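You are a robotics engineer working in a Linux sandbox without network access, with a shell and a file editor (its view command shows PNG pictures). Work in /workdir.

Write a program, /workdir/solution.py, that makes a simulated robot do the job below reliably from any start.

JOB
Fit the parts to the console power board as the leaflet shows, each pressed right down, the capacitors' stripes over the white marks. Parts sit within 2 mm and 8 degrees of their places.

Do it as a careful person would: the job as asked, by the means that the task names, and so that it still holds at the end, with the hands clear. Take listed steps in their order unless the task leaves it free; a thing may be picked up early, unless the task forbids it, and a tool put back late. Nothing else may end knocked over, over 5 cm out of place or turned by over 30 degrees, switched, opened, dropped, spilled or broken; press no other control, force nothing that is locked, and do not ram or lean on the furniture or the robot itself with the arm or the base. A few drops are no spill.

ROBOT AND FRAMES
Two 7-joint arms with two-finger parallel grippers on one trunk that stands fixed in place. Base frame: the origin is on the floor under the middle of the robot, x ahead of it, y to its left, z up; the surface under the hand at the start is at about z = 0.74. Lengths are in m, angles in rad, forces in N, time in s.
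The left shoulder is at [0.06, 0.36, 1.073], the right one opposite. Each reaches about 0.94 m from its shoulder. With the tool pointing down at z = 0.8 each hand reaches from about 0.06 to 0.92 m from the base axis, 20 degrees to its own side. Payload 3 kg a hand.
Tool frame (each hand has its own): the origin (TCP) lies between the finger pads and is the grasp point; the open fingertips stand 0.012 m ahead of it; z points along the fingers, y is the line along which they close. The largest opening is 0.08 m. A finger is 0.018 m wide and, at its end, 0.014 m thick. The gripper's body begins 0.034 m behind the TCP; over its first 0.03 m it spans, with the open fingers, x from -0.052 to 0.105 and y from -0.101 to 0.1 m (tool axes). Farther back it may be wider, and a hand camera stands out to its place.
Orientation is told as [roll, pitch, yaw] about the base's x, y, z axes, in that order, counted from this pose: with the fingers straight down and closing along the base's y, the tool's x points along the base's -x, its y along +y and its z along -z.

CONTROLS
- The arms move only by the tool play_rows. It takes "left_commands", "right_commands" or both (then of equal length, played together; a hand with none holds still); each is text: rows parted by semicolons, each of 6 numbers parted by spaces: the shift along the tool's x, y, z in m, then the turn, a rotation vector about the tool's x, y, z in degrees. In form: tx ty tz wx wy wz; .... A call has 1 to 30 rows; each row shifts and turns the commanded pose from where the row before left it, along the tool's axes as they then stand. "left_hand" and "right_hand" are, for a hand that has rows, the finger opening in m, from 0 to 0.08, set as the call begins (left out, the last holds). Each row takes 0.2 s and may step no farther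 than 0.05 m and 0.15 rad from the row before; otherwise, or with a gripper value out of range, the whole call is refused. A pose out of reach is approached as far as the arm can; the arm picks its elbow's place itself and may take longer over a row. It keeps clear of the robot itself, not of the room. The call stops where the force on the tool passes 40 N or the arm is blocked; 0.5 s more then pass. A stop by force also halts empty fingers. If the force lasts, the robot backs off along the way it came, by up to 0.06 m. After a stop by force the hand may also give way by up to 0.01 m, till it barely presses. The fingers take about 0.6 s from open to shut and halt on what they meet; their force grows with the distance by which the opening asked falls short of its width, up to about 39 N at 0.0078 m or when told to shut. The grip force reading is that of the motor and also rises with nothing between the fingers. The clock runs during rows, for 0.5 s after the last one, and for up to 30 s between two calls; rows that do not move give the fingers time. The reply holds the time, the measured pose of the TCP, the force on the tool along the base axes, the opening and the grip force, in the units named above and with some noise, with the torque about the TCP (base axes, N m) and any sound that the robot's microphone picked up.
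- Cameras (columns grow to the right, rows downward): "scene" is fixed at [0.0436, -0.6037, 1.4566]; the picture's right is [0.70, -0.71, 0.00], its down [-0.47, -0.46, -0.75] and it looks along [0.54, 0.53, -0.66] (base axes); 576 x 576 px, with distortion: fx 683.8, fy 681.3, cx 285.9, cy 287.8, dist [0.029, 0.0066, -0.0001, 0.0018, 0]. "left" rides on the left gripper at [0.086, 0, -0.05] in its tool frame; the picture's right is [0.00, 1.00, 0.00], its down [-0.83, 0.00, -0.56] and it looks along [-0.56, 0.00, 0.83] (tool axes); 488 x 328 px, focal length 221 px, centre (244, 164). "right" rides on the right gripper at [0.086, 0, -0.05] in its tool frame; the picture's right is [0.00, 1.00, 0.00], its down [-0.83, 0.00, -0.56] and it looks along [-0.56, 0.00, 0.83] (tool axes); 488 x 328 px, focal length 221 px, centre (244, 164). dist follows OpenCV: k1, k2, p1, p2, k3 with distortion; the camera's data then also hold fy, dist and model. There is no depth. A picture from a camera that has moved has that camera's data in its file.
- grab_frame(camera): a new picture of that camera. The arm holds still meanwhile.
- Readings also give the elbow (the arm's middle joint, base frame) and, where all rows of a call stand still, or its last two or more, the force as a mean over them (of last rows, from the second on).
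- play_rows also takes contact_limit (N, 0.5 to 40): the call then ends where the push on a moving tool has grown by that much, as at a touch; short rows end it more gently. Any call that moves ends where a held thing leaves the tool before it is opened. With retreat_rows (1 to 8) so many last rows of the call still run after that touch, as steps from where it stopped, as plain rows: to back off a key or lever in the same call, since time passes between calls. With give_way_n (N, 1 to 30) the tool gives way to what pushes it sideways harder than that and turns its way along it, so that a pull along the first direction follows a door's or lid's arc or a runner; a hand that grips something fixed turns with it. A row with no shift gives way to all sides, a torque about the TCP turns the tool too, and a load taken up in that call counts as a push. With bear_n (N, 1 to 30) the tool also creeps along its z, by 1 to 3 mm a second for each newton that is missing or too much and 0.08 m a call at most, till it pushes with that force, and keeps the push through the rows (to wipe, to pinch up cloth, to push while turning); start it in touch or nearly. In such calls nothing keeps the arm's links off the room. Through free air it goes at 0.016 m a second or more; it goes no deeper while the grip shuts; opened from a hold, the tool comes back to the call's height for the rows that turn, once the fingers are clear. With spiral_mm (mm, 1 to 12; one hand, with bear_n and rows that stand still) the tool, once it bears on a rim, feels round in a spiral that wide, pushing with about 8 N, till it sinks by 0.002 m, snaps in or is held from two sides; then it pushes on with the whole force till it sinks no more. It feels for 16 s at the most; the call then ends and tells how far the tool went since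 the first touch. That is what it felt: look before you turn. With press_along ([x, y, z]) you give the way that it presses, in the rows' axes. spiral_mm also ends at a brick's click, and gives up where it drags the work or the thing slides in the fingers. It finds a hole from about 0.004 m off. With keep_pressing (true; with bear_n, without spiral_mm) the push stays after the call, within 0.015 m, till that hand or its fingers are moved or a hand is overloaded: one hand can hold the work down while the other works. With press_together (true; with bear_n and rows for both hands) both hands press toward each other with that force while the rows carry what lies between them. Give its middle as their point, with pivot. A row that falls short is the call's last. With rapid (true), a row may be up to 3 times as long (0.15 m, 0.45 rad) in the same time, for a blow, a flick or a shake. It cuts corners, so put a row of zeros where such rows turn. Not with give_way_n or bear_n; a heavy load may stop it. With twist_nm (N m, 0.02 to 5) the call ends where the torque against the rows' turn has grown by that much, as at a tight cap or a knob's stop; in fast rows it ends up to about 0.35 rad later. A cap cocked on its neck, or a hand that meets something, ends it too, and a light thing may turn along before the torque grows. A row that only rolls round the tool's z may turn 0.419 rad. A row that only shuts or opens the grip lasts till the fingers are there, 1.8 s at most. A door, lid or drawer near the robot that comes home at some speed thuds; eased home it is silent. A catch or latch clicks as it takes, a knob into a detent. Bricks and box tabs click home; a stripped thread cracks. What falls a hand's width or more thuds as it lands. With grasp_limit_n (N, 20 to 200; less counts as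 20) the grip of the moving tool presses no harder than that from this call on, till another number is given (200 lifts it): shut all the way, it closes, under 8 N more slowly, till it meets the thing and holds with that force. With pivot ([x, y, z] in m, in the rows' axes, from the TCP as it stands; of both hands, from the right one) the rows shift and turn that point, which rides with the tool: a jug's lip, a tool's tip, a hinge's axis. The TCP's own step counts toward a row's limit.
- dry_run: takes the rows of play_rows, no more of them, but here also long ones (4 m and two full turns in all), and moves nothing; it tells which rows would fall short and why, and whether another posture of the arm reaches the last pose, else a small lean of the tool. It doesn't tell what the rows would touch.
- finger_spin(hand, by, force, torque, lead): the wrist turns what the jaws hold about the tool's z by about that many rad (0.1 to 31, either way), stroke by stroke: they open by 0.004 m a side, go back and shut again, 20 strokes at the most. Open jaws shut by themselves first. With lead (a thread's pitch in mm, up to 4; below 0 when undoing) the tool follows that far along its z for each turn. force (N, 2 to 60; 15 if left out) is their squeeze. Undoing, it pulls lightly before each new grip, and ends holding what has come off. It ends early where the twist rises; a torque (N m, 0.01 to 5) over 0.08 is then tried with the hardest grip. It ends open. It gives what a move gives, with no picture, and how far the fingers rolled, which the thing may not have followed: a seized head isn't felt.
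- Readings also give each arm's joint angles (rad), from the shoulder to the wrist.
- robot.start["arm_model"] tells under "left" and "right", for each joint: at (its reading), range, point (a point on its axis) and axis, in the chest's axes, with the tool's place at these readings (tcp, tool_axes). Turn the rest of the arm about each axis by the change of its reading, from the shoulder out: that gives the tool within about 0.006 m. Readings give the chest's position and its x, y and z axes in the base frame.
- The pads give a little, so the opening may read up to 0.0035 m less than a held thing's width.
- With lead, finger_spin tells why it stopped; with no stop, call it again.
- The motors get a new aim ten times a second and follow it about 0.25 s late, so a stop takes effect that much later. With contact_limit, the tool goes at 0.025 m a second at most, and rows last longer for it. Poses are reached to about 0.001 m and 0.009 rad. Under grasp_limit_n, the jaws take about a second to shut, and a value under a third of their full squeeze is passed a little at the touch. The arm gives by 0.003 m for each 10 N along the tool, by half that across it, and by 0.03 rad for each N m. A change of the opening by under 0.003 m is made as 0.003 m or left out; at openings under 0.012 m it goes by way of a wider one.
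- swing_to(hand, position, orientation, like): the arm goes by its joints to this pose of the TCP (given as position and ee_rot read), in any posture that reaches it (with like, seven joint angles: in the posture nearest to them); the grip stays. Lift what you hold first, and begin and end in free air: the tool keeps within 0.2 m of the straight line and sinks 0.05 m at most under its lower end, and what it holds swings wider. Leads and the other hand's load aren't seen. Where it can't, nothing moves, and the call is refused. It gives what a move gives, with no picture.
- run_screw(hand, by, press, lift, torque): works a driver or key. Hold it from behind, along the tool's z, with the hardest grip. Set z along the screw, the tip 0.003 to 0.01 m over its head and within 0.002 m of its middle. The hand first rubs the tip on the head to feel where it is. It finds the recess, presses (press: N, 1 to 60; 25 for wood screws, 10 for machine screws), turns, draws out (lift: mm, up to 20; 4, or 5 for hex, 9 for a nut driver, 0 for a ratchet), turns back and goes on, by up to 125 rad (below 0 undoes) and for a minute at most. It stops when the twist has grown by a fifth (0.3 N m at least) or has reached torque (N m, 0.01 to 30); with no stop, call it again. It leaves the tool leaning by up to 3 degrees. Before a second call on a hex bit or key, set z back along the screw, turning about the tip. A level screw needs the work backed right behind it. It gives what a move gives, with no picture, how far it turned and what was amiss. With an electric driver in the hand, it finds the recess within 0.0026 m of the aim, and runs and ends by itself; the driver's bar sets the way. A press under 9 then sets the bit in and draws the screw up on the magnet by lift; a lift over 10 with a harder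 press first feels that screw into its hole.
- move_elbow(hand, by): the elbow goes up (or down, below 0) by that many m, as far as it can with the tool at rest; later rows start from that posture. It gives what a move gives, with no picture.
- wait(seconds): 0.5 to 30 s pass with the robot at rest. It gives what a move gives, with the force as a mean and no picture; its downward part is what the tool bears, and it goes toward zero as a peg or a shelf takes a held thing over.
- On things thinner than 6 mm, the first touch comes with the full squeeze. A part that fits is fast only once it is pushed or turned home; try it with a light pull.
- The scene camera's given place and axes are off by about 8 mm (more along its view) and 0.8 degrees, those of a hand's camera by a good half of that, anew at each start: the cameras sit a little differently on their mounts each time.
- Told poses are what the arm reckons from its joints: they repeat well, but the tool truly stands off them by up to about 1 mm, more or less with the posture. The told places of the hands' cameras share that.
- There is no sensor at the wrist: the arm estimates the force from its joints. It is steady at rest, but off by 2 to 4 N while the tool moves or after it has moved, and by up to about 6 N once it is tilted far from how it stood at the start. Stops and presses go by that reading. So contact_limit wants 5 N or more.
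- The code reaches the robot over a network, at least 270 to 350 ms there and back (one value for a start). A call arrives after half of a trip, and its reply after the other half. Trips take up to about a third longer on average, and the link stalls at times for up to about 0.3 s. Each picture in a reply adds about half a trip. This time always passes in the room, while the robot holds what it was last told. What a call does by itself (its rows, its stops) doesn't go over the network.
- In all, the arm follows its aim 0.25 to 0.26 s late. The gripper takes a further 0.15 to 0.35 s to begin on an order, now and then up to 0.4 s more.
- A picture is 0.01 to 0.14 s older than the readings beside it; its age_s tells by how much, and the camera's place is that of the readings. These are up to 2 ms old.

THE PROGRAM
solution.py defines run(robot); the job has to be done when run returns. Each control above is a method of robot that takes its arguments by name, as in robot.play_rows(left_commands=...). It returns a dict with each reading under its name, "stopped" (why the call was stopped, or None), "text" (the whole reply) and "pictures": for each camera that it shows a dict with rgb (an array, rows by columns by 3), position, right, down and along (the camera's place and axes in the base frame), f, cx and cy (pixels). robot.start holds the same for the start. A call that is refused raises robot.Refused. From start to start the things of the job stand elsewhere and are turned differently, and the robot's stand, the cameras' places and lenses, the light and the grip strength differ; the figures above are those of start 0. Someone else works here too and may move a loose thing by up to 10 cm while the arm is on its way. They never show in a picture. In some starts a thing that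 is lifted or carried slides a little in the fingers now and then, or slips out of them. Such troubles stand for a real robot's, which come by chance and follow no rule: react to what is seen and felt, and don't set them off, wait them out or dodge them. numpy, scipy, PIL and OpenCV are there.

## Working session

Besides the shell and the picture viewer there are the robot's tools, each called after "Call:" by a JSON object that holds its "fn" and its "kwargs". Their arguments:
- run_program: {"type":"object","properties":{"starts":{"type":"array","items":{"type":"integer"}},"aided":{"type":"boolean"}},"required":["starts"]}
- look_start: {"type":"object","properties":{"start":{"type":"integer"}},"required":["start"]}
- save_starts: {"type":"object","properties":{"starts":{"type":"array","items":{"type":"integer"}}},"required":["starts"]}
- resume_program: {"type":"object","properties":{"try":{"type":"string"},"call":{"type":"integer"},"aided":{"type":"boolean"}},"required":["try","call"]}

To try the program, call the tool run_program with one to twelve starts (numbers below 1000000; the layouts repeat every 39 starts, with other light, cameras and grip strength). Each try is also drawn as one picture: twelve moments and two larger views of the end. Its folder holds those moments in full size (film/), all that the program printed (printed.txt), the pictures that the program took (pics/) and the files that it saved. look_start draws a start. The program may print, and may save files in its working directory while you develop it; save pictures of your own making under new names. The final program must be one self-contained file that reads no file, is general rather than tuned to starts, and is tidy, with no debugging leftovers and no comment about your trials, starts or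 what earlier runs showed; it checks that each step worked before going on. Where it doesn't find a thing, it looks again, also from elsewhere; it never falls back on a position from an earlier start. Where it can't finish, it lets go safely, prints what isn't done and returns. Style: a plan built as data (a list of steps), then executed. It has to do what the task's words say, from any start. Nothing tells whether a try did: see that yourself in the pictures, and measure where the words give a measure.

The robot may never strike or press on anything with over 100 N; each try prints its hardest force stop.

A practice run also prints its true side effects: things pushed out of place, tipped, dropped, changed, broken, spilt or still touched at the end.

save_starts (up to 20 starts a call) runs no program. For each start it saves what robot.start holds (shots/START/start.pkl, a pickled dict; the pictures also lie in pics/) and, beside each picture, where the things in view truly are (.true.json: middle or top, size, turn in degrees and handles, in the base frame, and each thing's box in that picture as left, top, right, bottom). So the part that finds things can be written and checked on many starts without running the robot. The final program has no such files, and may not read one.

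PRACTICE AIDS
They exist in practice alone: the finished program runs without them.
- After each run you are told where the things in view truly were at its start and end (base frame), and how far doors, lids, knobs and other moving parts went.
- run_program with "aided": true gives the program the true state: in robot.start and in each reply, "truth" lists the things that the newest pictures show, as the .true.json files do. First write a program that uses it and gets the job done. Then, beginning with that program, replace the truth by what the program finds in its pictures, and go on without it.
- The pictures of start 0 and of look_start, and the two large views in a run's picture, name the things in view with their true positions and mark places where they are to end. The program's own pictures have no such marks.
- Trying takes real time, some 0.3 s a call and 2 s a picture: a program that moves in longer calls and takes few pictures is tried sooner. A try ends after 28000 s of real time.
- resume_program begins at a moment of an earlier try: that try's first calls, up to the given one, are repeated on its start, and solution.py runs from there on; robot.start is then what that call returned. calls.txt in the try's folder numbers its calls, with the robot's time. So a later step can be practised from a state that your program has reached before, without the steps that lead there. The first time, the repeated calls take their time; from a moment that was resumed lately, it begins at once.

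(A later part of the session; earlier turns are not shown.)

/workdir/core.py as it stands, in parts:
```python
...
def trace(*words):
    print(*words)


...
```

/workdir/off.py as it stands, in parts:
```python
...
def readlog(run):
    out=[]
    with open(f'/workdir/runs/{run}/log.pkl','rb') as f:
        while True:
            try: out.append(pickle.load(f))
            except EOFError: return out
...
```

Call:
{"fn": "run_program", "kwargs": {"starts": [2,3,5,7,9,11,12,13], "aided": true}}

```text
start 2: the program ran to its end; ended at 1396 s after 707 calls; force stops 0; side effects: none; picture: runs/015_start2/film.png
truly, at the start (base frame, m): mains connector middle [0.408, -0.075, 0.757], turned 119.0 degrees; disc varistor middle [0.465, 0.13, 0.763], turned -90.0 degrees; film capacitor middle [0.605, -0.31, 0.763], turned 0.0 degrees; copper choke middle [0.55, 0.261, 0.75], turned -86.0 degrees; bridge rectifier middle [0.465, -0.25, 0.763], turned 90.0 degrees; large capacitor middle [0.491, 0.218, 0.759], turned 21.0 degrees; large capacitor middle [0.444, -0.325, 0.759], turned 15.0 degrees; transistor heat sink middle [0.414, 0.135, 0.756], turned 66.0 degrees; transformer middle [0.416, -0.179, 0.765], turned 109.0 degrees; small capacitor middle [0.625, 0.151, 0.756], turned 52.0 degrees; small capacitor middle [0.642, -0.267, 0.756], turned -14.0 degrees; small capacitor middle [0.354, 0.104, 0.748], turned 177.0 degrees; output connector middle [0.423, -0.235, 0.755], turned 100.0 degrees; console power board middle [0.565, -0.09, 0.757], turned -90.0 degrees; green job tray middle [0.525, -0.09, 0.767], turned -90.0 degrees; leaflet middle [0.78, -0.09, 0.873], turned -90.0 degrees
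truly, at the end (base frame, m): mains connector middle [0.529, 0.002, 0.771], turned -89.0 degrees; disc varistor middle [0.567, -0.004, 0.772], turned -89.0 degrees; film capacitor middle [0.603, -0.006, 0.772], turned 91.0 degrees; copper choke middle [0.602, -0.05, 0.775], turned -89.0 degrees; bridge rectifier middle [0.566, -0.05, 0.772], turned -89.0 degrees; large capacitor middle [0.529, -0.04, 0.781], turned -89.0 degrees; large capacitor middle [0.53, -0.078, 0.781], turned -89.0 degrees; transistor heat sink middle [0.608, -0.105, 0.779], turned -89.0 degrees; transformer middle [0.56, -0.12, 0.777], turned -89.0 degrees; small capacitor middle [0.532, -0.162, 0.775], turned -89.0 degrees; small capacitor middle [0.601, -0.162, 0.775], turned -89.0 degrees; small capacitor middle [0.567, -0.162, 0.775], turned -89.0 degrees; output connector middle [0.567, -0.194, 0.769], turned -89.0 degrees; white parts box inner wall middle [0.472, -0.799, 0.741], turned to 0.0 degrees (shut 90.0, open 0.0); console power board middle [0.564, -0.094, 0.757], turned -89.0 degrees
truly, parts that move: white parts box inner wall turns from 90 (shut) to 0 (open) degrees: 0 at the start, 0 to 0 on the way, 0 at the end

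start 3: the program ran to its end; ended at 1492 s after 731 calls; force stops 0; side effects: none; picture: runs/015_start3/film.png
truly, at the start (base frame, m): mains connector middle [0.508, 0.228, 0.757], turned 56.0 degrees; disc varistor middle [0.415, 0.13, 0.763], turned -90.0 degrees; film capacitor middle [0.622, -0.342, 0.753], turned 162.0 degrees; copper choke middle [0.443, 0.073, 0.758], turned -172.0 degrees; bridge rectifier middle [0.415, -0.25, 0.763], turned 90.0 degrees; large capacitor middle [0.449, 0.119, 0.759], turned -2.0 degrees; large capacitor middle [0.475, -0.387, 0.759], turned -70.0 degrees; transistor heat sink middle [0.374, 0.186, 0.756], turned -126.0 degrees; transformer middle [0.363, -0.177, 0.765], turned 107.0 degrees; small capacitor middle [0.584, 0.123, 0.756], turned -12.0 degrees; small capacitor middle [0.58, -0.294, 0.756], turned 27.0 degrees; small capacitor middle [0.417, 0.019, 0.756], turned -100.0 degrees; output connector middle [0.529, -0.365, 0.755], turned 108.0 degrees; console power board middle [0.515, -0.09, 0.757], turned -90.0 degrees; green job tray middle [0.475, -0.09, 0.767], turned -90.0 degrees; leaflet middle [0.73, -0.09, 0.873], turned -90.0 degrees
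truly, at the end (base frame, m): mains connector middle [0.48, 0.006, 0.77], turned -90.0 degrees; disc varistor middle [0.518, 0.0, 0.772], turned -90.0 degrees; film capacitor middle [0.554, -0.003, 0.772], turned -90.0 degrees; copper choke middle [0.552, -0.046, 0.775], turned -90.0 degrees; bridge rectifier middle [0.516, -0.046, 0.772], turned -90.0 degrees; large capacitor middle [0.48, -0.075, 0.781], turned -90.0 degrees; large capacitor middle [0.48, -0.036, 0.781], turned -90.0 degrees; transistor heat sink middle [0.558, -0.102, 0.779], turned -90.0 degrees; transformer middle [0.51, -0.116, 0.777], turned -90.0 degrees; small capacitor middle [0.55, -0.158, 0.775], turned -90.0 degrees; small capacitor middle [0.482, -0.158, 0.775], turned -90.0 degrees; small capacitor middle [0.516, -0.158, 0.775], turned -90.0 degrees; output connector middle [0.517, -0.19, 0.769], turned -90.0 degrees; door lever middle [0.872, 0.612, 1.021], turned to -0.0 degrees (shut 0.0, open 40.0); console power board middle [0.514, -0.09, 0.757], turned -90.0 degrees; white parts box inner wall middle [0.422, -0.8, 0.741], turned to 0.0 degrees (shut 90.0, open 0.0)
truly, parts that move: door lever turns from 0 (shut) to 40 (open) degrees: -0 at the start, -0 to -0 on the way, -0 at the end; white parts box inner wall turns from 90 (shut) to 0 (open) degrees: 0 at the start, 0 to 0 on the way, 0 at the end

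start 5: the program ran to its end; ended at 1545 s after 763 calls; force stops 0; side effects: none; picture: runs/015_start5/film.png
truly, at the start (base frame, m): mains connector middle [0.276, 0.241, 0.757], turned 163.0 degrees; disc varistor middle [0.365, 0.23, 0.763], turned -90.0 degrees; film capacitor middle [0.543, -0.227, 0.753], turned 88.0 degrees; copper choke middle [0.537, 0.298, 0.758], turned -98.0 degrees; bridge rectifier middle [0.365, -0.15, 0.763], turned 90.0 degrees; large capacitor middle [0.426, 0.296, 0.759], turned -91.0 degrees; large capacitor middle [0.386, -0.307, 0.759], turned 131.0 degrees; transistor heat sink middle [0.314, 0.164, 0.756], turned 102.0 degrees; transformer middle [0.326, -0.174, 0.765], turned 166.0 degrees; small capacitor middle [0.556, 0.212, 0.756], turned -62.0 degrees; small capacitor middle [0.512, -0.181, 0.756], turned -151.0 degrees; small capacitor middle [0.325, 0.118, 0.756], turned -95.0 degrees; output connector middle [0.523, -0.297, 0.755], turned -81.0 degrees; leaflet middle [0.682, 0.019, 0.873], turned -89.0 degrees; console power board middle [0.465, 0.01, 0.757], turned -90.0 degrees; green job tray middle [0.425, 0.01, 0.767], turned -90.0 degrees
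truly, at the end (base frame, m): mains connector middle [0.431, 0.105, 0.77], turned -90.0 degrees; disc varistor middle [0.469, 0.099, 0.772], turned -90.0 degrees; film capacitor middle [0.505, 0.097, 0.772], turned -90.0 degrees; copper choke middle [0.503, 0.054, 0.775], turned -90.0 degrees; bridge rectifier middle [0.467, 0.053, 0.772], turned -90.0 degrees; large capacitor middle [0.431, 0.063, 0.781], turned -90.0 degrees; large capacitor middle [0.431, 0.025, 0.781], turned -90.0 degrees; transistor heat sink middle [0.51, -0.002, 0.779], turned -90.0 degrees; transformer middle [0.461, -0.017, 0.776], turned -90.0 degrees; small capacitor middle [0.468, -0.059, 0.775], turned -90.0 degrees; small capacitor middle [0.433, -0.059, 0.775], turned -90.0 degrees; small capacitor middle [0.502, -0.058, 0.775], turned -90.0 degrees; output connector middle [0.468, -0.091, 0.769], turned -90.0 degrees; white parts box inner wall middle [0.372, -0.7, 0.741], turned to 0.0 degrees (shut 90.0, open 0.0); white parts box left front ear middle [0.481, -0.749, 0.741], turned to -0.0 degrees (shut 90.0, open 0.0); white parts box wall top middle [0.372, -0.725, 0.741], turned to -0.0 degrees (shut 90.0, open 0.0)
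truly, parts that move: white parts box inner wall turns from 90 (shut) to 0 (open) degrees: 0 at the start, 0 to 0 on the way, 0 at the end; white parts box left front ear turns from 90 (shut) to 0 (open) degrees: -0 at the start, -0 to -0 on the way, -0 at the end; white parts box wall top turns from 90 (shut) to 0 (open) degrees: -0 at the start, -0 to -0 on the way, -0 at the end

start 7: the program ran to its end; ended at 2529 s after 1050 calls; force stops 0; side effects: none; picture: runs/015_start7/film.png
truly, at the start (base frame, m): mains connector middle [0.554, 0.011, 0.757], turned 7.0 degrees; disc varistor middle [0.565, 0.23, 0.763], turned -90.0 degrees; film capacitor middle [0.788, -0.221, 0.75], turned -166.0 degrees; copper choke middle [0.484, 0.252, 0.758], turned 63.0 degrees; bridge rectifier middle [0.565, -0.15, 0.763], turned 90.0 degrees; large capacitor middle [0.644, 0.181, 0.772], turned 21.0 degrees; large capacitor middle [0.692, -0.268, 0.759], turned 129.0 degrees; transistor heat sink middle [0.469, -0.11, 0.755], turned -112.0 degrees; transformer middle [0.507, 0.099, 0.765], turned 41.0 degrees; small capacitor middle [0.748, 0.289, 0.756], turned 136.0 degrees; small capacitor middle [0.754, -0.177, 0.756], turned -45.0 degrees; small capacitor middle [0.523, 0.158, 0.756], turned -64.0 degrees; output connector middle [0.537, -0.24, 0.755], turned -93.0 degrees; green job tray middle [0.625, 0.01, 0.767], turned -90.0 degrees; console power board middle [0.665, 0.01, 0.757], turned -90.0 degrees; leaflet middle [0.88, 0.01, 0.873], turned -90.0 degrees
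truly, at the end (base frame, m): mains connector middle [0.644, -0.019, 0.771], turned -95.0 degrees; disc varistor middle [0.681, -0.028, 0.772], turned -95.0 degrees; film capacitor middle [0.796, -0.218, 0.745], turned -173.0 degrees; copper choke middle [0.711, -0.076, 0.775], turned -95.0 degrees; bridge rectifier middle [0.675, -0.073, 0.772], turned -95.0 degrees; large capacitor middle [0.667, 0.049, 0.774], turned -38.0 degrees; transistor heat sink middle [0.713, -0.133, 0.779], turned -95.0 degrees; transformer middle [0.664, -0.142, 0.776], turned -95.0 degrees; small capacitor middle [0.632, -0.182, 0.775], turned -95.0 degrees; small capacitor middle [0.7, -0.188, 0.775], turned -95.0 degrees; small capacitor middle [0.666, -0.185, 0.775], turned -95.0 degrees; output connector middle [0.664, -0.217, 0.769], turned -95.0 degrees; console power board middle [0.67, -0.117, 0.757], turned -95.0 degrees; green job tray middle [0.63, -0.114, 0.767], turned -95.0 degrees; leaflet middle [0.896, 0.005, 0.873], turned -92.0 degrees
truly, parts that move: white parts box inner wall turns from 90 (shut) to 0 (open) degrees: 0 at the start, 0 to 0 on the way, 0 at the end; white parts box left front ear turns from 90 (shut) to 0 (open) degrees: -0 at the start, -0 to -0 on the way, -0 at the end
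Not done: the film capacitor did not go into C1.
Not done: the large capacitor did not go into C2.
e "solution.py", line 2558, in call
    raise RuntimeError("call budget")
RuntimeError: call budget

start 9: the program ran to its end; ended at 1421 s after 741 calls; force stops 0; side effects: none; picture: runs/015_start9/film.png
truly, at the start (base frame, m): mains connector middle [0.536, 0.362, 0.749], turned -177.0 degrees; disc varistor middle [0.365, 0.23, 0.763], turned -90.0 degrees; film capacitor middle [0.535, -0.223, 0.756], turned 25.0 degrees; copper choke middle [0.328, 0.247, 0.758], turned -127.0 degrees; bridge rectifier middle [0.365, -0.15, 0.763], turned 90.0 degrees; large capacitor middle [0.402, 0.227, 0.759], turned -29.0 degrees; large capacitor middle [0.435, -0.21, 0.771], turned 0.0 degrees; transistor heat sink middle [0.295, 0.032, 0.756], turned 159.0 degrees; transformer middle [0.341, -0.057, 0.765], turned -109.0 degrees; small capacitor middle [0.497, 0.33, 0.756], turned 159.0 degrees; small capacitor middle [0.551, -0.151, 0.756], turned 82.0 degrees; small capacitor middle [0.38, 0.198, 0.756], turned -105.0 degrees; output connector middle [0.282, 0.104, 0.755], turned 84.0 degrees; console power board middle [0.465, 0.01, 0.757], turned -90.0 degrees; green job tray middle [0.425, 0.01, 0.767], turned -90.0 degrees; leaflet middle [0.684, 0.02, 0.873], turned -90.0 degrees
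truly, at the end (base frame, m): mains connector middle [0.431, 0.106, 0.77], turned -90.0 degrees; disc varistor middle [0.469, 0.1, 0.772], turned -90.0 degrees; film capacitor middle [0.505, 0.098, 0.772], turned -90.0 degrees; copper choke middle [0.503, 0.054, 0.775], turned -90.0 degrees; bridge rectifier middle [0.467, 0.054, 0.772], turned -90.0 degrees; large capacitor middle [0.431, 0.027, 0.781], turned -90.0 degrees; large capacitor middle [0.431, 0.064, 0.781], turned -90.0 degrees; transistor heat sink middle [0.509, -0.002, 0.779], turned -90.0 degrees; transformer middle [0.461, -0.016, 0.777], turned -90.0 degrees; small capacitor middle [0.466, -0.058, 0.775], turned -90.0 degrees; small capacitor middle [0.501, -0.058, 0.775], turned -90.0 degrees; small capacitor middle [0.433, -0.058, 0.775], turned -90.0 degrees; output connector middle [0.466, -0.09, 0.77], turned -90.0 degrees; white parts box inner wall middle [0.372, -0.7, 0.741], turned to 0.0 degrees (shut 90.0, open 0.0); white parts box left front ear middle [0.481, -0.748, 0.741], turned to -0.0 degrees (shut 90.0, open 0.0); white parts box wall top middle [0.372, -0.725, 0.741], turned to -0.0 degrees (shut 90.0, open 0.0)
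truly, parts that move: white parts box inner wall turns from 90 (shut) to 0 (open) degrees: 0 at the start, 0 to 0 on the way, 0 at the end; white parts box left front ear turns from 90 (shut) to 0 (open) degrees: -0 at the start, -0 to -0 on the way, -0 at the end; white parts box wall top turns from 90 (shut) to 0 (open) degrees: -0 at the start, -0 to -0 on the way, -0 at the end

start 11: the program ran to its end; ended at 1562 s after 813 calls; force stops 0; side effects: none; picture: runs/015_start11/film.png
truly, at the start (base frame, m): mains connector middle [0.65, 0.153, 0.757], turned -52.0 degrees; disc varistor middle [0.465, 0.23, 0.763], turned -90.0 degrees; film capacitor middle [0.627, -0.238, 0.753], turned 106.0 degrees; copper choke middle [0.483, 0.333, 0.758], turned 8.0 degrees; bridge rectifier middle [0.465, -0.15, 0.763], turned 90.0 degrees; large capacitor middle [0.503, 0.236, 0.759], turned -93.0 degrees; large capacitor middle [0.54, -0.282, 0.759], turned -65.0 degrees; transistor heat sink middle [0.46, 0.084, 0.756], turned 153.0 degrees; transformer middle [0.45, -0.048, 0.765], turned -107.0 degrees; small capacitor middle [0.628, 0.258, 0.756], turned 86.0 degrees; small capacitor middle [0.584, -0.162, 0.756], turned 33.0 degrees; small capacitor middle [0.425, 0.159, 0.756], turned -13.0 degrees; output connector middle [0.439, 0.006, 0.755], turned -120.0 degrees; console power board middle [0.565, 0.01, 0.757], turned -90.0 degrees; green job tray middle [0.525, 0.01, 0.767], turned -90.0 degrees; leaflet middle [0.78, 0.01, 0.873], turned -90.0 degrees
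truly, at the end (base frame, m): mains connector middle [0.53, 0.105, 0.77], turned -90.0 degrees; disc varistor middle [0.568, 0.099, 0.773], turned -90.0 degrees; film capacitor middle [0.604, 0.097, 0.772], turned -90.0 degrees; copper choke middle [0.602, 0.053, 0.775], turned -90.0 degrees; bridge rectifier middle [0.567, 0.053, 0.772], turned -90.0 degrees; large capacitor middle [0.53, 0.025, 0.781], turned -90.0 degrees; large capacitor middle [0.531, 0.063, 0.781], turned -90.0 degrees; transistor heat sink middle [0.609, -0.003, 0.779], turned -90.0 degrees; transformer middle [0.561, -0.017, 0.777], turned -90.0 degrees; small capacitor middle [0.567, -0.059, 0.775], turned -90.0 degrees; small capacitor middle [0.533, -0.059, 0.775], turned -90.0 degrees; small capacitor middle [0.601, -0.059, 0.775], turned -90.0 degrees; output connector middle [0.567, -0.091, 0.77], turned -90.0 degrees; white parts box inner wall middle [0.472, -0.7, 0.741], turned to 0.0 degrees (shut 90.0, open 0.0); white parts box wall top middle [0.472, -0.725, 0.741], turned to -0.0 degrees (shut 90.0, open 0.0); white parts box front wall middle [0.472, -0.751, 0.741], turned to -0.0 degrees (shut 90.0, open 0.0)
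truly, parts that move: white parts box inner wall turns from 90 (shut) to 0 (open) degrees: 0 at the start, 0 to 0 on the way, 0 at the end; white parts box wall top turns from 90 (shut) to 0 (open) degrees: -0 at the start, -0 to -0 on the way, -0 at the end; white parts box front wall turns from 90 (shut) to 0 (open) degrees: -0 at the start, -0 to -0 on the way, -0 at the end

start 12: the program ran to its end; ended at 1556 s after 804 calls; force stops 0; side effects: none; picture: runs/015_start12/film.png
truly, at the start (base frame, m): mains connector middle [0.614, 0.274, 0.757], turned -63.0 degrees; disc varistor middle [0.515, 0.18, 0.763], turned -90.0 degrees; film capacitor middle [0.724, -0.28, 0.753], turned -118.0 degrees; copper choke middle [0.664, 0.33, 0.75], turned -162.0 degrees; bridge rectifier middle [0.515, -0.2, 0.763], turned 90.0 degrees; large capacitor middle [0.532, 0.153, 0.759], turned -164.0 degrees; large capacitor middle [0.609, -0.306, 0.759], turned 84.0 degrees; transistor heat sink middle [0.556, 0.269, 0.756], turned -120.0 degrees; transformer middle [0.517, -0.341, 0.765], turned 34.0 degrees; small capacitor middle [0.659, 0.214, 0.756], turned -97.0 degrees; small capacitor middle [0.669, -0.238, 0.756], turned 69.0 degrees; small capacitor middle [0.453, 0.134, 0.756], turned 82.0 degrees; output connector middle [0.568, -0.319, 0.755], turned -137.0 degrees; console power board middle [0.615, -0.04, 0.757], turned -90.0 degrees; green job tray middle [0.575, -0.04, 0.767], turned -90.0 degrees; leaflet middle [0.83, -0.04, 0.873], turned -90.0 degrees
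truly, at the end (base frame, m): mains connector middle [0.582, 0.056, 0.771], turned -90.0 degrees; disc varistor middle [0.62, 0.05, 0.772], turned -90.0 degrees; film capacitor middle [0.656, 0.048, 0.772], turned -90.0 degrees; copper choke middle [0.653, 0.004, 0.775], turned -90.0 degrees; bridge rectifier middle [0.617, 0.004, 0.772], turned -90.0 degrees; large capacitor middle [0.582, -0.024, 0.781], turned -90.0 degrees; large capacitor middle [0.581, 0.014, 0.781], turned -90.0 degrees; transistor heat sink middle [0.659, -0.052, 0.779], turned -90.0 degrees; transformer middle [0.611, -0.066, 0.776], turned -90.0 degrees; small capacitor middle [0.651, -0.108, 0.775], turned -90.0 degrees; small capacitor middle [0.583, -0.108, 0.775], turned -90.0 degrees; small capacitor middle [0.617, -0.108, 0.775], turned -90.0 degrees; output connector middle [0.617, -0.14, 0.77], turned -90.0 degrees; white parts box inner wall middle [0.522, -0.75, 0.741], turned to 0.0 degrees (shut 90.0, open 0.0); white parts box wall top middle [0.522, -0.775, 0.741], turned to -0.0 degrees (shut 90.0, open 0.0); white parts box front wall middle [0.522, -0.801, 0.741], turned to -0.0 degrees (shut 90.0, open 0.0)
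truly, parts that move: white parts box inner wall turns from 90 (shut) to 0 (open) degrees: 0 at the start, 0 to 0 on the way, 0 at the end; white parts box wall top turns from 90 (shut) to 0 (open) degrees: -0 at the start, -0 to -0 on the way, -0 at the end; white parts box front wall turns from 90 (shut) to 0 (open) degrees: -0 at the start, -0 to -0 on the way, -0 at the end

start 13: the program ran to its end; ended at 1377 s after 709 calls; force stops 0; side effects: none; picture: runs/015_start13/film.png
truly, at the start (base frame, m): mains connector middle [0.281, 0.219, 0.757], turned -179.0 degrees; disc varistor middle [0.365, 0.18, 0.763], turned -90.0 degrees; film capacitor middle [0.505, -0.26, 0.763], turned 0.0 degrees; copper choke middle [0.354, 0.053, 0.758], turned 170.0 degrees; bridge rectifier middle [0.365, -0.2, 0.763], turned 90.0 degrees; large capacitor middle [0.43, 0.232, 0.759], turned 5.0 degrees; large capacitor middle [0.482, -0.297, 0.759], turned 17.0 degrees; transistor heat sink middle [0.333, 0.114, 0.758], turned -108.0 degrees; transformer middle [0.34, -0.106, 0.765], turned 65.0 degrees; small capacitor middle [0.529, 0.202, 0.756], turned 17.0 degrees; small capacitor middle [0.505, -0.2, 0.766], turned -90.0 degrees; small capacitor middle [0.286, 0.108, 0.756], turned 46.0 degrees; output connector middle [0.539, -0.302, 0.755], turned 80.0 degrees; leaflet middle [0.683, -0.014, 0.873], turned -90.0 degrees; console power board middle [0.465, -0.04, 0.757], turned -90.0 degrees; green job tray middle [0.425, -0.04, 0.767], turned -90.0 degrees
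truly, at the end (base frame, m): mains connector middle [0.431, 0.054, 0.771], turned -90.0 degrees; disc varistor middle [0.469, 0.048, 0.772], turned -90.0 degrees; film capacitor middle [0.505, 0.046, 0.772], turned 90.0 degrees; copper choke middle [0.503, 0.002, 0.775], turned -90.0 degrees; bridge rectifier middle [0.467, 0.002, 0.772], turned -90.0 degrees; large capacitor middle [0.431, 0.012, 0.781], turned -90.0 degrees; large capacitor middle [0.43, -0.026, 0.781], turned -90.0 degrees; transistor heat sink middle [0.509, -0.054, 0.779], turned -90.0 degrees; transformer middle [0.461, -0.068, 0.777], turned -90.0 degrees; small capacitor middle [0.433, -0.11, 0.775], turned -90.0 degrees; small capacitor middle [0.466, -0.11, 0.775], turned -90.0 degrees; small capacitor middle [0.5, -0.11, 0.775], turned -90.0 degrees; output connector middle [0.466, -0.142, 0.769], turned -90.0 degrees; white parts box inner wall middle [0.372, -0.75, 0.741], turned to 0.0 degrees (shut 90.0, open 0.0); white parts box left front ear middle [0.481, -0.798, 0.741], turned to -0.0 degrees (shut 90.0, open 0.0)
truly, parts that move: white parts box inner wall turns from 90 (shut) to 0 (open) degrees: 0 at the start, 0 to 0 on the way, 0 at the end; white parts box left front ear turns from 90 (shut) to 0 (open) degrees: -0 at the start, -0 to -0 on the way, -0 at the end
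```

```bash
cd /workdir; cat /tmp/bg/out.txt; cat > rt.sh <<'EOF'
#!/bin/sh
# troubles of runs
for d in runs/$1*; do echo "== $d $(tail -1 $d/trace.txt | cut -c1-30)"; grep -E "TROUBLE|GAVE|search|combed|\] push|set down|inspect|Error|no view|board again|again" $d/trace.txt | sed 's/np.float64//g; s/ cpu[0-9]*//' | cut -c1-${2:-120} | uniq -f2 | head -${3:-25}; done
EOF
chmod +x rt.sh; ./rt.sh 015 120 60
```

```text
0 fitted 13 calls 866 time 1439 cpu 207 MB 249 {'SLIDE': 8, 'DROP': 1, 'SHOVE': 2}
Not done: the small capacitor did not go into C6.
1 fitted 12 calls 1329 time 1582 cpu 431 MB 250 {'SLIDE': 2}
Not done: the copper choke did not go into L1.
5 fitted 12 calls 898 time 1491 cpu 438 MB 263 {'PRESS WRONG': 1, 'SLIDE': 2}
6 fitted 13 calls 574 time 945 cpu 99 MB 218 {'SLIDE': 1}
7 fitted 13 calls 580 time 980 cpu 141 MB 220 {'SLIDE': 2, 'DROP': 1}
8 fitted 13 calls 740 time 1213 cpu 197 MB 230 {'DROP': 1, 'SHORT': 1, 'SHOVE': 2, 'SLIDE': 1}
9 fitted 13 calls 860 time 1403 cpu 297 MB 246 {'DROP': 2, 'SLIDE': 1}
10 fitted 13 calls 666 time 1102 cpu 116 MB 256 {'SLIDE': 1, 'DROP': 1, 'SHOVE': 1}
Not done: the film capacitor did not go into C1.
11 fitted 12 calls 1104 time 1892 cpu 267 MB 253 {'DROP': 1}
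13 fitted 13 calls 656 time 1062 cpu 113 MB 219 {'SLIDE': 3}
Not done: the output connector did not go into J2.
14 fitted 12 calls 809 time 1350 cpu 245 MB 252 {'DROP': 2, 'SLIDE': 1}
== runs/015_start11 [813 1562s cpu202] end
[117 191s]    reply: stopped in row 3 (right hand): it sank and bears again, or is held from two sides; the commanded po
[129 213s] push left [-12.8   78.97   0.  ] ((9.206614279976666), array([ 0., -0.,  0.])) 0.0
[160 284s] TROUBLE the fingers did not meet the part
[177 311s] set down 0.0 [   0. -100.    9.] ((-90.0), array([ 0., -0.,  0.]))
[232 410s]    reply: stopped in row 3 (left hand): it sank and bears again, or is held from two sides; the commanded pos
[252 443s] set down 0.0 [ 116.  -100.     5.5] ((90.0), array([ 0., -0.,  0.]))
[300 536s]    reply: stopped in row 3 (left hand): it sank and bears again, or is held from two sides; the commanded pos
[361 643s]    reply: stopped in row 3 (right hand): it sank and bears again, or is held from two sides; the commanded po
[462 838s] set down 0.0 [-290.   20.    8.] ((0.0), array([ 0., -0.,  0.]))
[512 938s]    reply: stopped in row 3 (right hand): it sank and bears again, or is held from two sides; the commanded po
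[536 994s] set down 0.0 [-290.   20.    8.] ((0.0), array([ 0., -0.,  0.]))
[583 1094s]    reply: stopped in row 3 (right hand): it sank and bears again, or is held from two sides; the commanded p
[592 1108s] push left [ -4.11 -19.57   0.  ] ((-101.8457575541467), array([ 0., -0.,  0.])) 0.0
[613 1160s] push left [ -2.72 -19.81   0.  ] ((-97.82421529498463), array([ 0., -0.,  0.])) 0.0
[666 1272s]    reply: stopped in row 3 (left hand): it sank and bears again, or is held from two sides; the commanded po
[717 1368s]    reply: stopped in row 3 (right hand): it sank and bears again, or is held from two sides; the commanded p
[759 1459s]    reply: stopped in row 3 (left hand): it sank and bears again, or is held from two sides; the commanded po
[808 1552s]    reply: stopped in row 3 (right hand): it sank and bears again, or is held from two sides; the commanded p
== runs/015_start12 [804 1556s cpu218] end
[83 126s] set down 0.0 [  0. -75.   6.] ((90.0), array([ 0., -0.,  0.]))
[137 228s]    reply: stopped in row 3 (right hand): it sank and bears again, or is held from two sides; the commanded po
[185 316s]    reply: stopped in row 3 (left hand): it sank and bears again, or is held from two sides; the commanded pos
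[198 340s] push right [-47.64 -15.18   0.  ] ((17.67350300914711), array([ 0.16, -0.5 ,  0.  ])) 0.08
[229 412s] set down 0.0 [-29.  -75.    5.5] ((-90.0), array([ 0.42,  0.  , -0.  ]))
[282 520s]    reply: stopped in row 3 (right hand): it sank and bears again, or is held from two sides; the commanded po
[310 572s]    reply: stopped in row 3 (left hand): it sank and bears again, or is held from two sides; the commanded pos
[319 585s] TROUBLE the part is not where it was
[356 656s]    reply: stopped in row 3 (right hand): it sank and bears again, or is held from two sides; the commanded po
[505 964s] TROUBLE the part has moved
[511 976s] push left [-34.77   3.97   0.  ] ((173.4796768321754), array([ 0., -0.,  0.])) 0.0
[563 1099s]    reply: stopped in row 3 (right hand): it sank and bears again, or is held from two sides; the commanded p
[572 1112s] push right [ 32.66 -12.57   0.  ] ((-21.056117609900625), array([ 0., -0.,  0.])) 0.0
[630 1222s]    reply: stopped in row 3 (left hand): it sank and bears again, or is held from two sides; the commanded po
[639 1236s] TROUBLE the part is not where it was
[681 1322s]    reply: stopped in row 3 (right hand): it sank and bears again, or is held from two sides; the commanded p
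[728 1407s]    reply: stopped in row 3 (left hand): it sank and bears again, or is held from two sides; the commanded po
[748 1444s] set down 0.0 [-290.   20.   11.] ((0.0), array([ 0., -0.,  0.]))
[799 1547s]    reply: stopped in row 3 (right hand): it sank and bears again, or is held from two sides; the commanded p
== runs/015_start13 [709 1377s cpu164] end
[108 176s]    reply: stopped in row 3 (left hand): it sank and bears again, or is held from two sides; the commanded pos
[132 226s] TROUBLE the fingers did not meet the part
[166 298s] TROUBLE the fingers met something on their way
[166 298s] set down 2.1 [   0.   -100.      9.03] ((180.0), array([-0.  , -0.87,  0.  ]))
[217 401s]    reply: stopped in row 3 (left hand): it sank and bears again, or is held from two sides; the commanded pos
[247 453s]    reply: stopped in row 3 (right hand): it sank and bears again, or is held from two sides; the commanded po
[279 511s]    reply: stopped in row 3 (left hand): it sank and bears again, or is held from two sides; the commanded pos
[392 720s]    reply: stopped in row 3 (right hand): it sank and bears again, or is held from two sides; the commanded po
[435 810s] set down 0.0 [ -29. -100.    8.] ((-45.0), array([ 0., -0.,  0.]))
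[491 932s]    reply: stopped in row 3 (right hand): it sank and bears again, or is held from two sides; the commanded po
[538 1032s]    reply: stopped in row 3 (right hand): it sank and bears again, or is held from two sides; the commanded p
[649 1255s] TROUBLE the part is not where it was
[703 1366s]    reply: stopped in row 3 (left hand): it sank and bears again, or is held from two sides; the commanded po
== runs/015_start2 [707 1396s cpu172] end
[111 180s]    reply: stopped in row 3 (left hand): it sank and bears again, or is held from two sides; the commanded pos
[164 291s]    reply: stopped in row 3 (right hand): it sank and bears again, or is held from two sides; the commanded po
[222 398s]    reply: stopped in row 3 (left hand): it sank and bears again, or is held from two sides; the commanded pos
[255 466s]    reply: stopped in row 3 (right hand): it sank and bears again, or is held from two sides; the commanded po
[318 586s] TROUBLE the part has moved
[325 603s] TROUBLE the part is not where it was
[350 651s]    reply: stopped in row 3 (right hand): it sank and bears again, or is held from two sides; the commanded po
[412 781s] push right [ -5.14 -19.33   0.  ] ((-14.884553129528797), array([ 0., -0.,  0.])) 0.0
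[463 889s]    reply: stopped in row 3 (left hand): it sank and bears again, or is held from two sides; the commanded pos
[509 997s]    reply: stopped in row 3 (right hand): it sank and bears again, or is held from two sides; the commanded po
[559 1101s] TROUBLE the pins did not find their holes
[559 1101s] inspect [  0. -60. 120.] 4
[577 1134s]    reply: stopped in row 3 (right hand): it sank and bears again, or is held from two sides; the commanded p
[647 1272s] set down 0.0 [-87. -75.  11.] ((0.0), array([ 0., -0.,  0.]))
[702 1387s]    reply: stopped in row 3 (right hand): it sank and bears again, or is held from two sides; the commanded p
== runs/015_start3 [731 1492s cpu225] end
[75 124s] TROUBLE the part is not where it was
[120 203s]    reply: stopped in row 3 (left hand): it sank and bears again, or is held from two sides; the commanded pos
[163 290s]    reply: stopped in row 3 (right hand): it sank and bears again, or is held from two sides; the commanded po
[208 371s]    reply: stopped in row 3 (left hand): it sank and bears again, or is held from two sides; the commanded pos
[270 497s]    reply: stopped in row 3 (right hand): it sank and bears again, or is held from two sides; the commanded po
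[323 602s]    reply: stopped in row 3 (left hand): it sank and bears again, or is held from two sides; the commanded pos
[353 665s]    reply: stopped in row 3 (right hand): it sank and bears again, or is held from two sides; the commanded po
[418 786s] push left [-10.76 -16.86   0.  ] ((-122.55987986611035), array([ 0., -0.,  0.])) 0.08
[441 856s] TROUBLE the fingers met something on their way
[451 896s] TROUBLE the part has moved
[469 951s] set down 0.0 [-290.   20.    8.] ((-90.0), array([ 0.42,  0.  , -0.  ]))
[520 1063s]    reply: stopped in row 3 (right hand): it sank and bears again, or is held from two sides; the commanded p
[529 1077s] push right [  0.37 -50.     0.  ] ((0.4284635032851582), array([ 0., -0.,  0.])) 0.0
[581 1191s]    reply: stopped in row 3 (left hand): it sank and bears again, or is held from two sides; the commanded po
[628 1292s]    reply: stopped in row 3 (right hand): it sank and bears again, or is held from two sides; the commanded p
[675 1384s]    reply: stopped in row 3 (left hand): it sank and bears again, or is held from two sides; the commanded po
[726 1483s]    reply: stopped in row 3 (right hand): it sank and bears again, or is held from two sides; the commanded p
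== runs/015_start5 [763 1545s cpu166] end
[116 191s]    reply: stopped in row 3 (left hand): it sank and bears again, or is held from two sides; the commanded pos
[136 228s] set down 0.0 [-29. -75.   9.] ((90.0), array([-0.63,  0.  ,  0.  ]))
[138 236s] TROUBLE the part slipped out of the left hand
[138 236s] search round mains connector [345.98  48.53 748.38]
[176 323s] TROUBLE the part sits otherwise in the fingers than was planned
[176 323s] set down 2.0 [290.  20.  12.] ((0.0), array([ 0.  ,  0.87, -0.  ]))
[229 438s]    reply: stopped in row 3 (left hand): it sank and bears again, or is held from two sides; the commanded pos
[390 759s]    reply: stopped in row 3 (right hand): it sank and bears again, or is held from two sides; the commanded po
[398 778s]   no view: the left arm fell short of its goal
[421 824s]    reply: stopped in row 3 (left hand): it sank and bears again, or is held from two sides; the commanded pos
[470 931s]    reply: stopped in row 3 (right hand): it sank and bears again, or is held from two sides; the commanded po
[482 956s] TROUBLE the part has moved
[499 998s] TROUBLE the fingers met something on their way
[542 1090s]    reply: stopped in row 3 (left hand): it sank and bears again, or is held from two sides; the commanded po
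[562 1127s] set down 0.0 [   0. -100.    8.] ((-90.0), array([ 0.21,  0.  , -0.  ]))
[616 1249s]    reply: stopped in row 3 (right hand): it sank and bears again, or is held from two sides; the commanded p
[666 1342s]    reply: stopped in row 3 (left hand): it sank and bears again, or is held from two sides; the commanded po
[710 1431s]    reply: stopped in row 3 (right hand): it sank and bears again, or is held from two sides; the commanded p
[757 1533s]    reply: stopped in row 3 (left hand): it sank and bears again, or is held from two sides; the commanded po
== runs/015_start7 [1051 2528s cpu578] end
[86 144s] set down 0.0 [ 58. -75.   6.] ((90.0), array([ 0., -0.,  0.]))
[139 248s]    reply: stopped in row 3 (right hand): it sank and bears again, or is held from two sides; the commanded po
[186 333s]    reply: stopped in row 3 (left hand): it sank and bears again, or is held from two sides; the commanded pos
[198 360s] TROUBLE the film capacitor cannot be got at
[394 1120s] GAVE UP the film capacitor did not go into C1
[423 1179s]    reply: stopped in row 3 (left hand): it sank and bears again, or is held from two sides; the commanded po
[453 1250s]    reply: stopped in row 3 (right hand): it sank and bears again, or is held from two sides; the commanded p
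[531 1398s]    reply: stopped in row 3 (left hand): it sank and bears again, or is held from two sides; the commanded po
[582 1495s]    reply: stopped in row 3 (right hand): it sank and bears again, or is held from two sides; the commanded p
[626 1573s]    reply: stopped in row 3 (left hand): it sank and bears again, or is held from two sides; the commanded po
[675 1695s]    reply: stopped in row 3 (right hand): it sank and bears again, or is held from two sides; the commanded p
[724 1778s]    reply: stopped in row 3 (left hand): it sank and bears again, or is held from two sides; the commanded po
[744 1817s] TROUBLE the part has slid in the fingers
[744 1817s] inspect [185.  40. 120.] 4
[746 1822s] TROUBLE the part slipped out of the left hand
[746 1822s] search round large capacitor [ 656.84 -101.6   748.15]
[773 1874s] TROUBLE the part is not where it was
[794 1931s] TROUBLE the fingers met something on their way
[800 1942s] TROUBLE the part is not where it was
[829 2016s] TROUBLE the fingers met something on their way
[868 2100s] TROUBLE the part has moved
[884 2129s] TROUBLE the part slipped out of the right hand
[884 2129s] search round large capacitor [ 576.06 -272.9   748.15]
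[900 2171s] TROUBLE the part is not where it was
[914 2207s] TROUBLE the fingers met something on their way
[954 2303s] TROUBLE the part has moved
[968 2332s] TROUBLE the fingers met something on their way
[975 2349s] TROUBLE the part is not where it was
[991 2389s] TROUBLE the fingers met something on their way
[998 2402s] TROUBLE the part is not where it was
[1017 2448s] search round large capacitor [ 639.03 -189.1   748.15]
[1026 2466s] GAVE UP the large capacitor did not go into C2
[1041 2508s] TROUBLE the fingers met something on their way
[1047 2520s] TROUBLE the part is not where it was
    return self.fetch(planner, parts) if parts else self.search_table(planner.name)
    raise RuntimeError("call budget")
RuntimeError: call budget
== runs/015_start9 [741 1420s cpu180] end
[113 182s]    reply: stopped in row 3 (left hand): it sank and bears again, or is held from two sides; the commanded pos
[159 270s]    reply: stopped in row 3 (right hand): it sank and bears again, or is held from two sides; the commanded po
[177 301s] TROUBLE the part slipped out of the right hand
[178 303s] search round film capacitor [ 540.9  -235.38  747.75]
[206 355s] set down 0.1 [  0.  -75.    5.5] ((90.0), array([-0.42,  0.  ,  0.  ]))
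[257 456s]    reply: stopped in row 3 (left hand): it sank and bears again, or is held from two sides; the commanded pos
[358 637s]    reply: stopped in row 3 (right hand): it sank and bears again, or is held from two sides; the commanded po
[479 873s]    reply: stopped in row 3 (left hand): it sank and bears again, or is held from two sides; the commanded pos
[488 888s] push left [-34.55   5.57   0.  ] ((-99.16143015939154), array([ 0., -0.,  0.])) 0.0
[540 1004s]    reply: stopped in row 3 (left hand): it sank and bears again, or is held from two sides; the commanded po
[613 1155s] TROUBLE the part has slid in the fingers
[613 1155s] inspect [185.  40. 120.] 4
[633 1206s]    reply: stopped in row 3 (right hand): it sank and bears again, or is held from two sides; the commanded p
[655 1252s] set down 0.0 [ 29. -75.  11.] ((45.0), array([ 0., -0.,  0.]))
[682 1311s] TROUBLE the part slipped out of the right hand
[682 1311s] search round large capacitor [ 465.3  -196.38  747.75]
[735 1409s]    reply: stopped in row 3 (left hand): it sank and bears again, or is held from two sides; the commanded po
```

View /workdir/runs/015_start3/film.png

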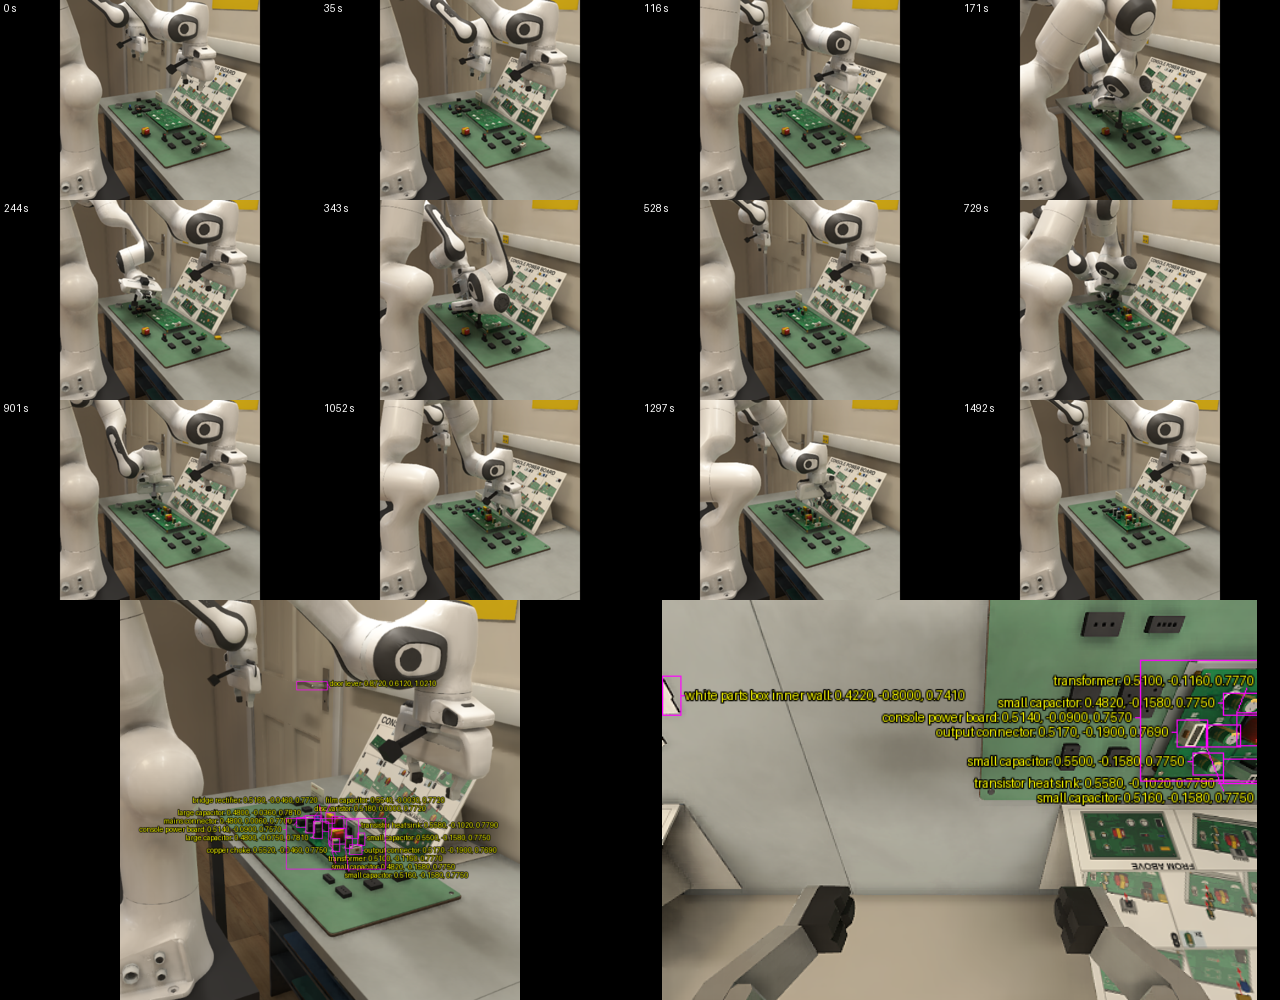

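```bash
cd /workdir; sed -i 's/|again"/|pressed again"/' rt.sh; cat t23.py; python3 t23.py 015_start7; grep -v -E "mark |settle|spin|ends" runs/015_start7/trace.txt | sed 's/np.float64//g' | awk -F'[][ ]' '$2>186 && $2<215' | cut -c1-190
```

```text
# when did fixed things move (aided runs); forces
from off import *
for run in sys.argv[1:]:
    last={};t=0
    for i,(n,a,r) in enumerate(readlog(run)):
        t=r.get('time',t)
        for x in r.get('truth',[]):
            if x['name'] in('leaflet','console power board','green job tray'):
                k=(x['centre'],x['yaw'])
                if last.get(x['name'],k)!=k: print(run,i,t,x['name'],k)
                last[x['name']]=k
015_start7 675 1695.2 console power board ([0.665, 0.009, 0.757], -90.0)
015_start7 741 1812.3 green job tray ([0.624, 0.011, 0.802], -90.0)
015_start7 741 1812.3 console power board ([0.665, 0.011, 0.792], -90.0)
015_start7 743 1816.7 green job tray ([0.611, -0.097, 0.793], -90.0)
015_start7 743 1816.7 console power board ([0.651, -0.097, 0.783], -90.0)
015_start7 746 1822.3 console power board ([0.658, -0.215, 0.757], -93.0)
015_start7 746 1822.3 green job tray ([0.618, -0.211, 0.767], -93.0)
015_start7 746 1822.3 leaflet ([0.897, 0.004, 0.873], -92.0)
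015_start7 882 2125.6 green job tray ([0.617, -0.21, 0.799], -93.0)
015_start7 882 2125.6 console power board ([0.657, -0.214, 0.789], -93.0)
015_start7 884 2129.3 green job tray ([0.629, -0.114, 0.767], -95.0)
015_start7 884 2129.3 console power board ([0.67, -0.117, 0.757], -95.0)
015_start7 884 2129.3 leaflet ([0.896, 0.005, 0.873], -92.0)
015_start7 912 2203.2 green job tray ([0.63, -0.114, 0.767], -95.0)
[189 337s cpu41]   board moved [ 0.01  0.2  -0.06] 6
[189 337s cpu41] FITTED J1
[198 360s cpu43]   spot [ 759.51 -307.05  756.15] 2 ('transistor heat sink', array([ 745.9 , -326.55,  760.08]), -4, (-0.01), False)
[198 360s cpu44]   spot [ 821.48 -223.03  756.15] 2 None
[198 360s cpu45]   spot [ 705.47 -193.07  756.15] 1 ('bridge rectifier', array([ 709.5 , -175.66,  757.94]), -52, (-0.32), False)
[198 360s cpu45]   review film capacitor [ 786.84 -217.23  749.71] [0.31 0.95 0.07] 427 0.73 False 999
[198 360s cpu45] fetch C1 inf None None
[198 360s cpu50]   push would cost inf
[198 360s cpu50] TROUBLE the film capacitor cannot be got at
[205 386s cpu52]   spot [ 818.84 -217.22  756.15] 2 None
[205 386s cpu53]   spot [ 758.87 -305.24  756.15] 2 ('bridge rectifier', array([ 765.62, -306.05,  758.26]), -60, (-0.35), False)
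[205 386s cpu54]   spot [ 696.84 -223.27  756.15] 1 ('bridge rectifier', array([ 701.19, -217.99,  761.63]), -5, (-0.01), False)
[205 386s cpu54]   spot [ 696.83 -203.27  756.15] 1 ('film capacitor', array([ 705.11, -209.75,  766.63]), -473, (-0.78), True)
[205 386s cpu54]   review film capacitor [ 786.77 -217.24  749.59] [0.29 0.95 0.06] 442 0.73 False 999
[205 386s cpu54] fetch C1 inf None None
[205 386s cpu60]   push would cost inf
[205 386s cpu60] TROUBLE the film capacitor cannot be got at
[211 409s cpu62]   spot [ 696.75 -151.27  756.15] 1 ('bridge rectifier', array([ 697.95, -136.7 ,  772.35]), -66, (-0.15), False)
[211 409s cpu63]   spot [ 790.78 -239.24  756.15] 2 ('film capacitor', array([ 786.8 , -217.02,  749.52]), 408, (0.7), False)
[211 409s cpu63]   spot [ 814.78 -229.23  756.15] 2 None
[211 409s cpu64]   spot [ 758.81 -307.25  756.15] 2 ('transistor heat sink', array([ 743.13, -321.15,  760.78]), -9, (-0.02), False)
[211 409s cpu65]   spot [ 784.8  -279.24  756.15] 2 ('bridge rectifier', array([ 789.89, -275.83,  755.59]), -67, (-0.26), False)
[211 409s cpu65]   review film capacitor [ 786.87 -217.15  749.71] [0.34 0.94 0.07] 407 0.69 False 999
[211 409s cpu66] fetch C1 inf None None
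[211 409s cpu70]   push would cost inf
[211 409s cpu70] TROUBLE the film capacitor cannot be got at
```

```bash
cd /workdir; cat sk.py; python3 sk.py 015_start7 review 198 
```

```text
# sk.py RUN TAG [calls..]: overlay kept fits
from off import *
import os
run,tag=sys.argv[1:3]; calls=[int(a) for a in sys.argv[3:]]
ims=[]
for t,call,V,th in kept(run,[tag]):
    if calls and call not in calls: continue
    p=th.get(os.environ.get('W','after'),th.get('before'))
    for v in V:
        ims.append(overlay(v,[],p.middle,50,3,True)); ims.append(overlay(v,[(KINDS[p.name].shape,p.pose)],p.middle,50,3))
        cv2.putText(ims[-2],str(call),(3,14),0,0.5,(0,255,255))
sheet(ims[:16],4)
```

```bash
cd /workdir; grep -v -E "mark |settle|spin|ends|spot" runs/015_start7/trace.txt | sed 's/np.float64//g' | awk -F'[][ ]' '$2>727 && $2<750' | cut -c1-190; python3 - <<'EOF'
from off import *
L=readlog('015_start7')
for i in range(733,748):
    n,a,r=L[i]
    if 'left_position' in r: print(i,n,np.array(r['left_position'])*1e3,r['left_contact_force'],r['left_torque'],r['left_opening'],str(r['stopped'])[:50])
    for t in r.get('truth',[]):
        if t['name']=='large capacitor' and t['centre'][1]>-0.2: print('    ',t['centre'],t['yaw'],t['tilt'],t['foot_top_z'])
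EOF
python3 sk.py 015_start7 review $(grep -E "fetch C2" runs/015_start7/trace.txt | head -1 | sed 's/^\[\([0-9]*\).*/\1/') 198
```

```text
[733 1795s cpu395]   review large capacitor [648.52 181.23 774.86] [-0.02  0.03  1.  ] 134 0.2 False 76
[733 1795s cpu398] fetch C2 0.0 left (array([ 0.,  0., 31.]), array([ 0.,  0., -1.]), (0.99), (0.036))
[736 1802s cpu398]   hover [ 0.   -0.23 -0.07] 1.8 145 0.21
[738 1806s cpu398]   close in [-0.23 -0.27  0.63]
[740 1810s cpu398]   grip 21.4 of 22.0
[744 1817s cpu399]   slide 8.6 [ 0.63 -0.68  5.01] [  0.14   1.08 -19.67] 0.19
[744 1817s cpu399] TROUBLE the part has slid in the fingers
[744 1817s cpu400] inspect [185.  40. 120.] 4
[746 1822s cpu400]    reply: stopped in row 14 (left hand): the held thing left the tool; the commanded pose is now the measured one []
[746 1822s cpu400] TROUBLE the part slipped out of the left hand
[746 1822s cpu401] search round large capacitor [ 656.84 -101.6   748.15]
     [0.649, 0.181, 0.772] -32.0 1 [0.751, 0.794]
     [0.649, 0.181, 0.772] -32.0 1 [0.751, 0.794]
735 play_rows [648.8 179.5 832. ] [-1.7, 0.8, -1.4] [-0.2, -0.21, -0.14] 0.0362 None
     [0.649, 0.181, 0.772] -32.0 1 [0.751, 0.794]
     [0.649, 0.181, 0.772] -32.0 1 [0.751, 0.794]
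737 play_rows [648.6 179.5 811.5] [-0.4, 1.2, -1.4] [-0.28, -0.02, -0.13] 0.0362 None
     [0.649, 0.181, 0.772] -32.0 1 [0.751, 0.794]
738 play_rows [648.3 180.  786.9] [-1.2, 0.9, -1.6] [-0.35, -0.17, -0.12] 0.0362 None
     [0.649, 0.181, 0.772] -32.0 1 [0.751, 0.794]
739 play_rows [648.8 180.4 787.3] [-1.4, 0.9, -1.3] [-0.32, -0.17, -0.12] 0.0362 None
     [0.649, 0.181, 0.772] -32.0 1 [0.751, 0.794]
740 play_rows [648.7 180.2 787.3] [-1.6, 0.5, -1.2] [-0.28, -0.24, -0.12] 0.0214 None
     [0.649, 0.181, 0.772] -32.0 1 [0.751, 0.794]
741 play_rows [647.6 179.9 841. ] [-2.1, -3.1, -17.3] [-0.31, -0.14, -0.19] 0.0214 None
     [0.647, 0.181, 0.826] -33.0 2 [0.804, 0.848]
     [0.647, 0.181, 0.826] -33.0 2 [0.804, 0.848]
743 play_rows [632.1  66.6 831.6] [0.0, 5.7, -16.6] [-0.31, 0.18, -0.04] 0.0211 None
     [0.636, 0.071, 0.813] -59.0 4 [0.79, 0.835]
     [0.636, 0.071, 0.813] -59.0 4 [0.79, 0.835]
     [0.636, 0.071, 0.813] -59.0 4 [0.79, 0.835]
746 play_rows [ 656.7 -101.9  873.6] [2.9, 1.0, -2.0] [-0.46, 0.17, -0.23] 0.0 stopped in row 14 (left hand): the held thing left
     [0.649, -0.047, 0.774] -13.0 16 [0.75, 0.798]
     [0.649, -0.047, 0.774] -14.0 16 [0.75, 0.798]
```

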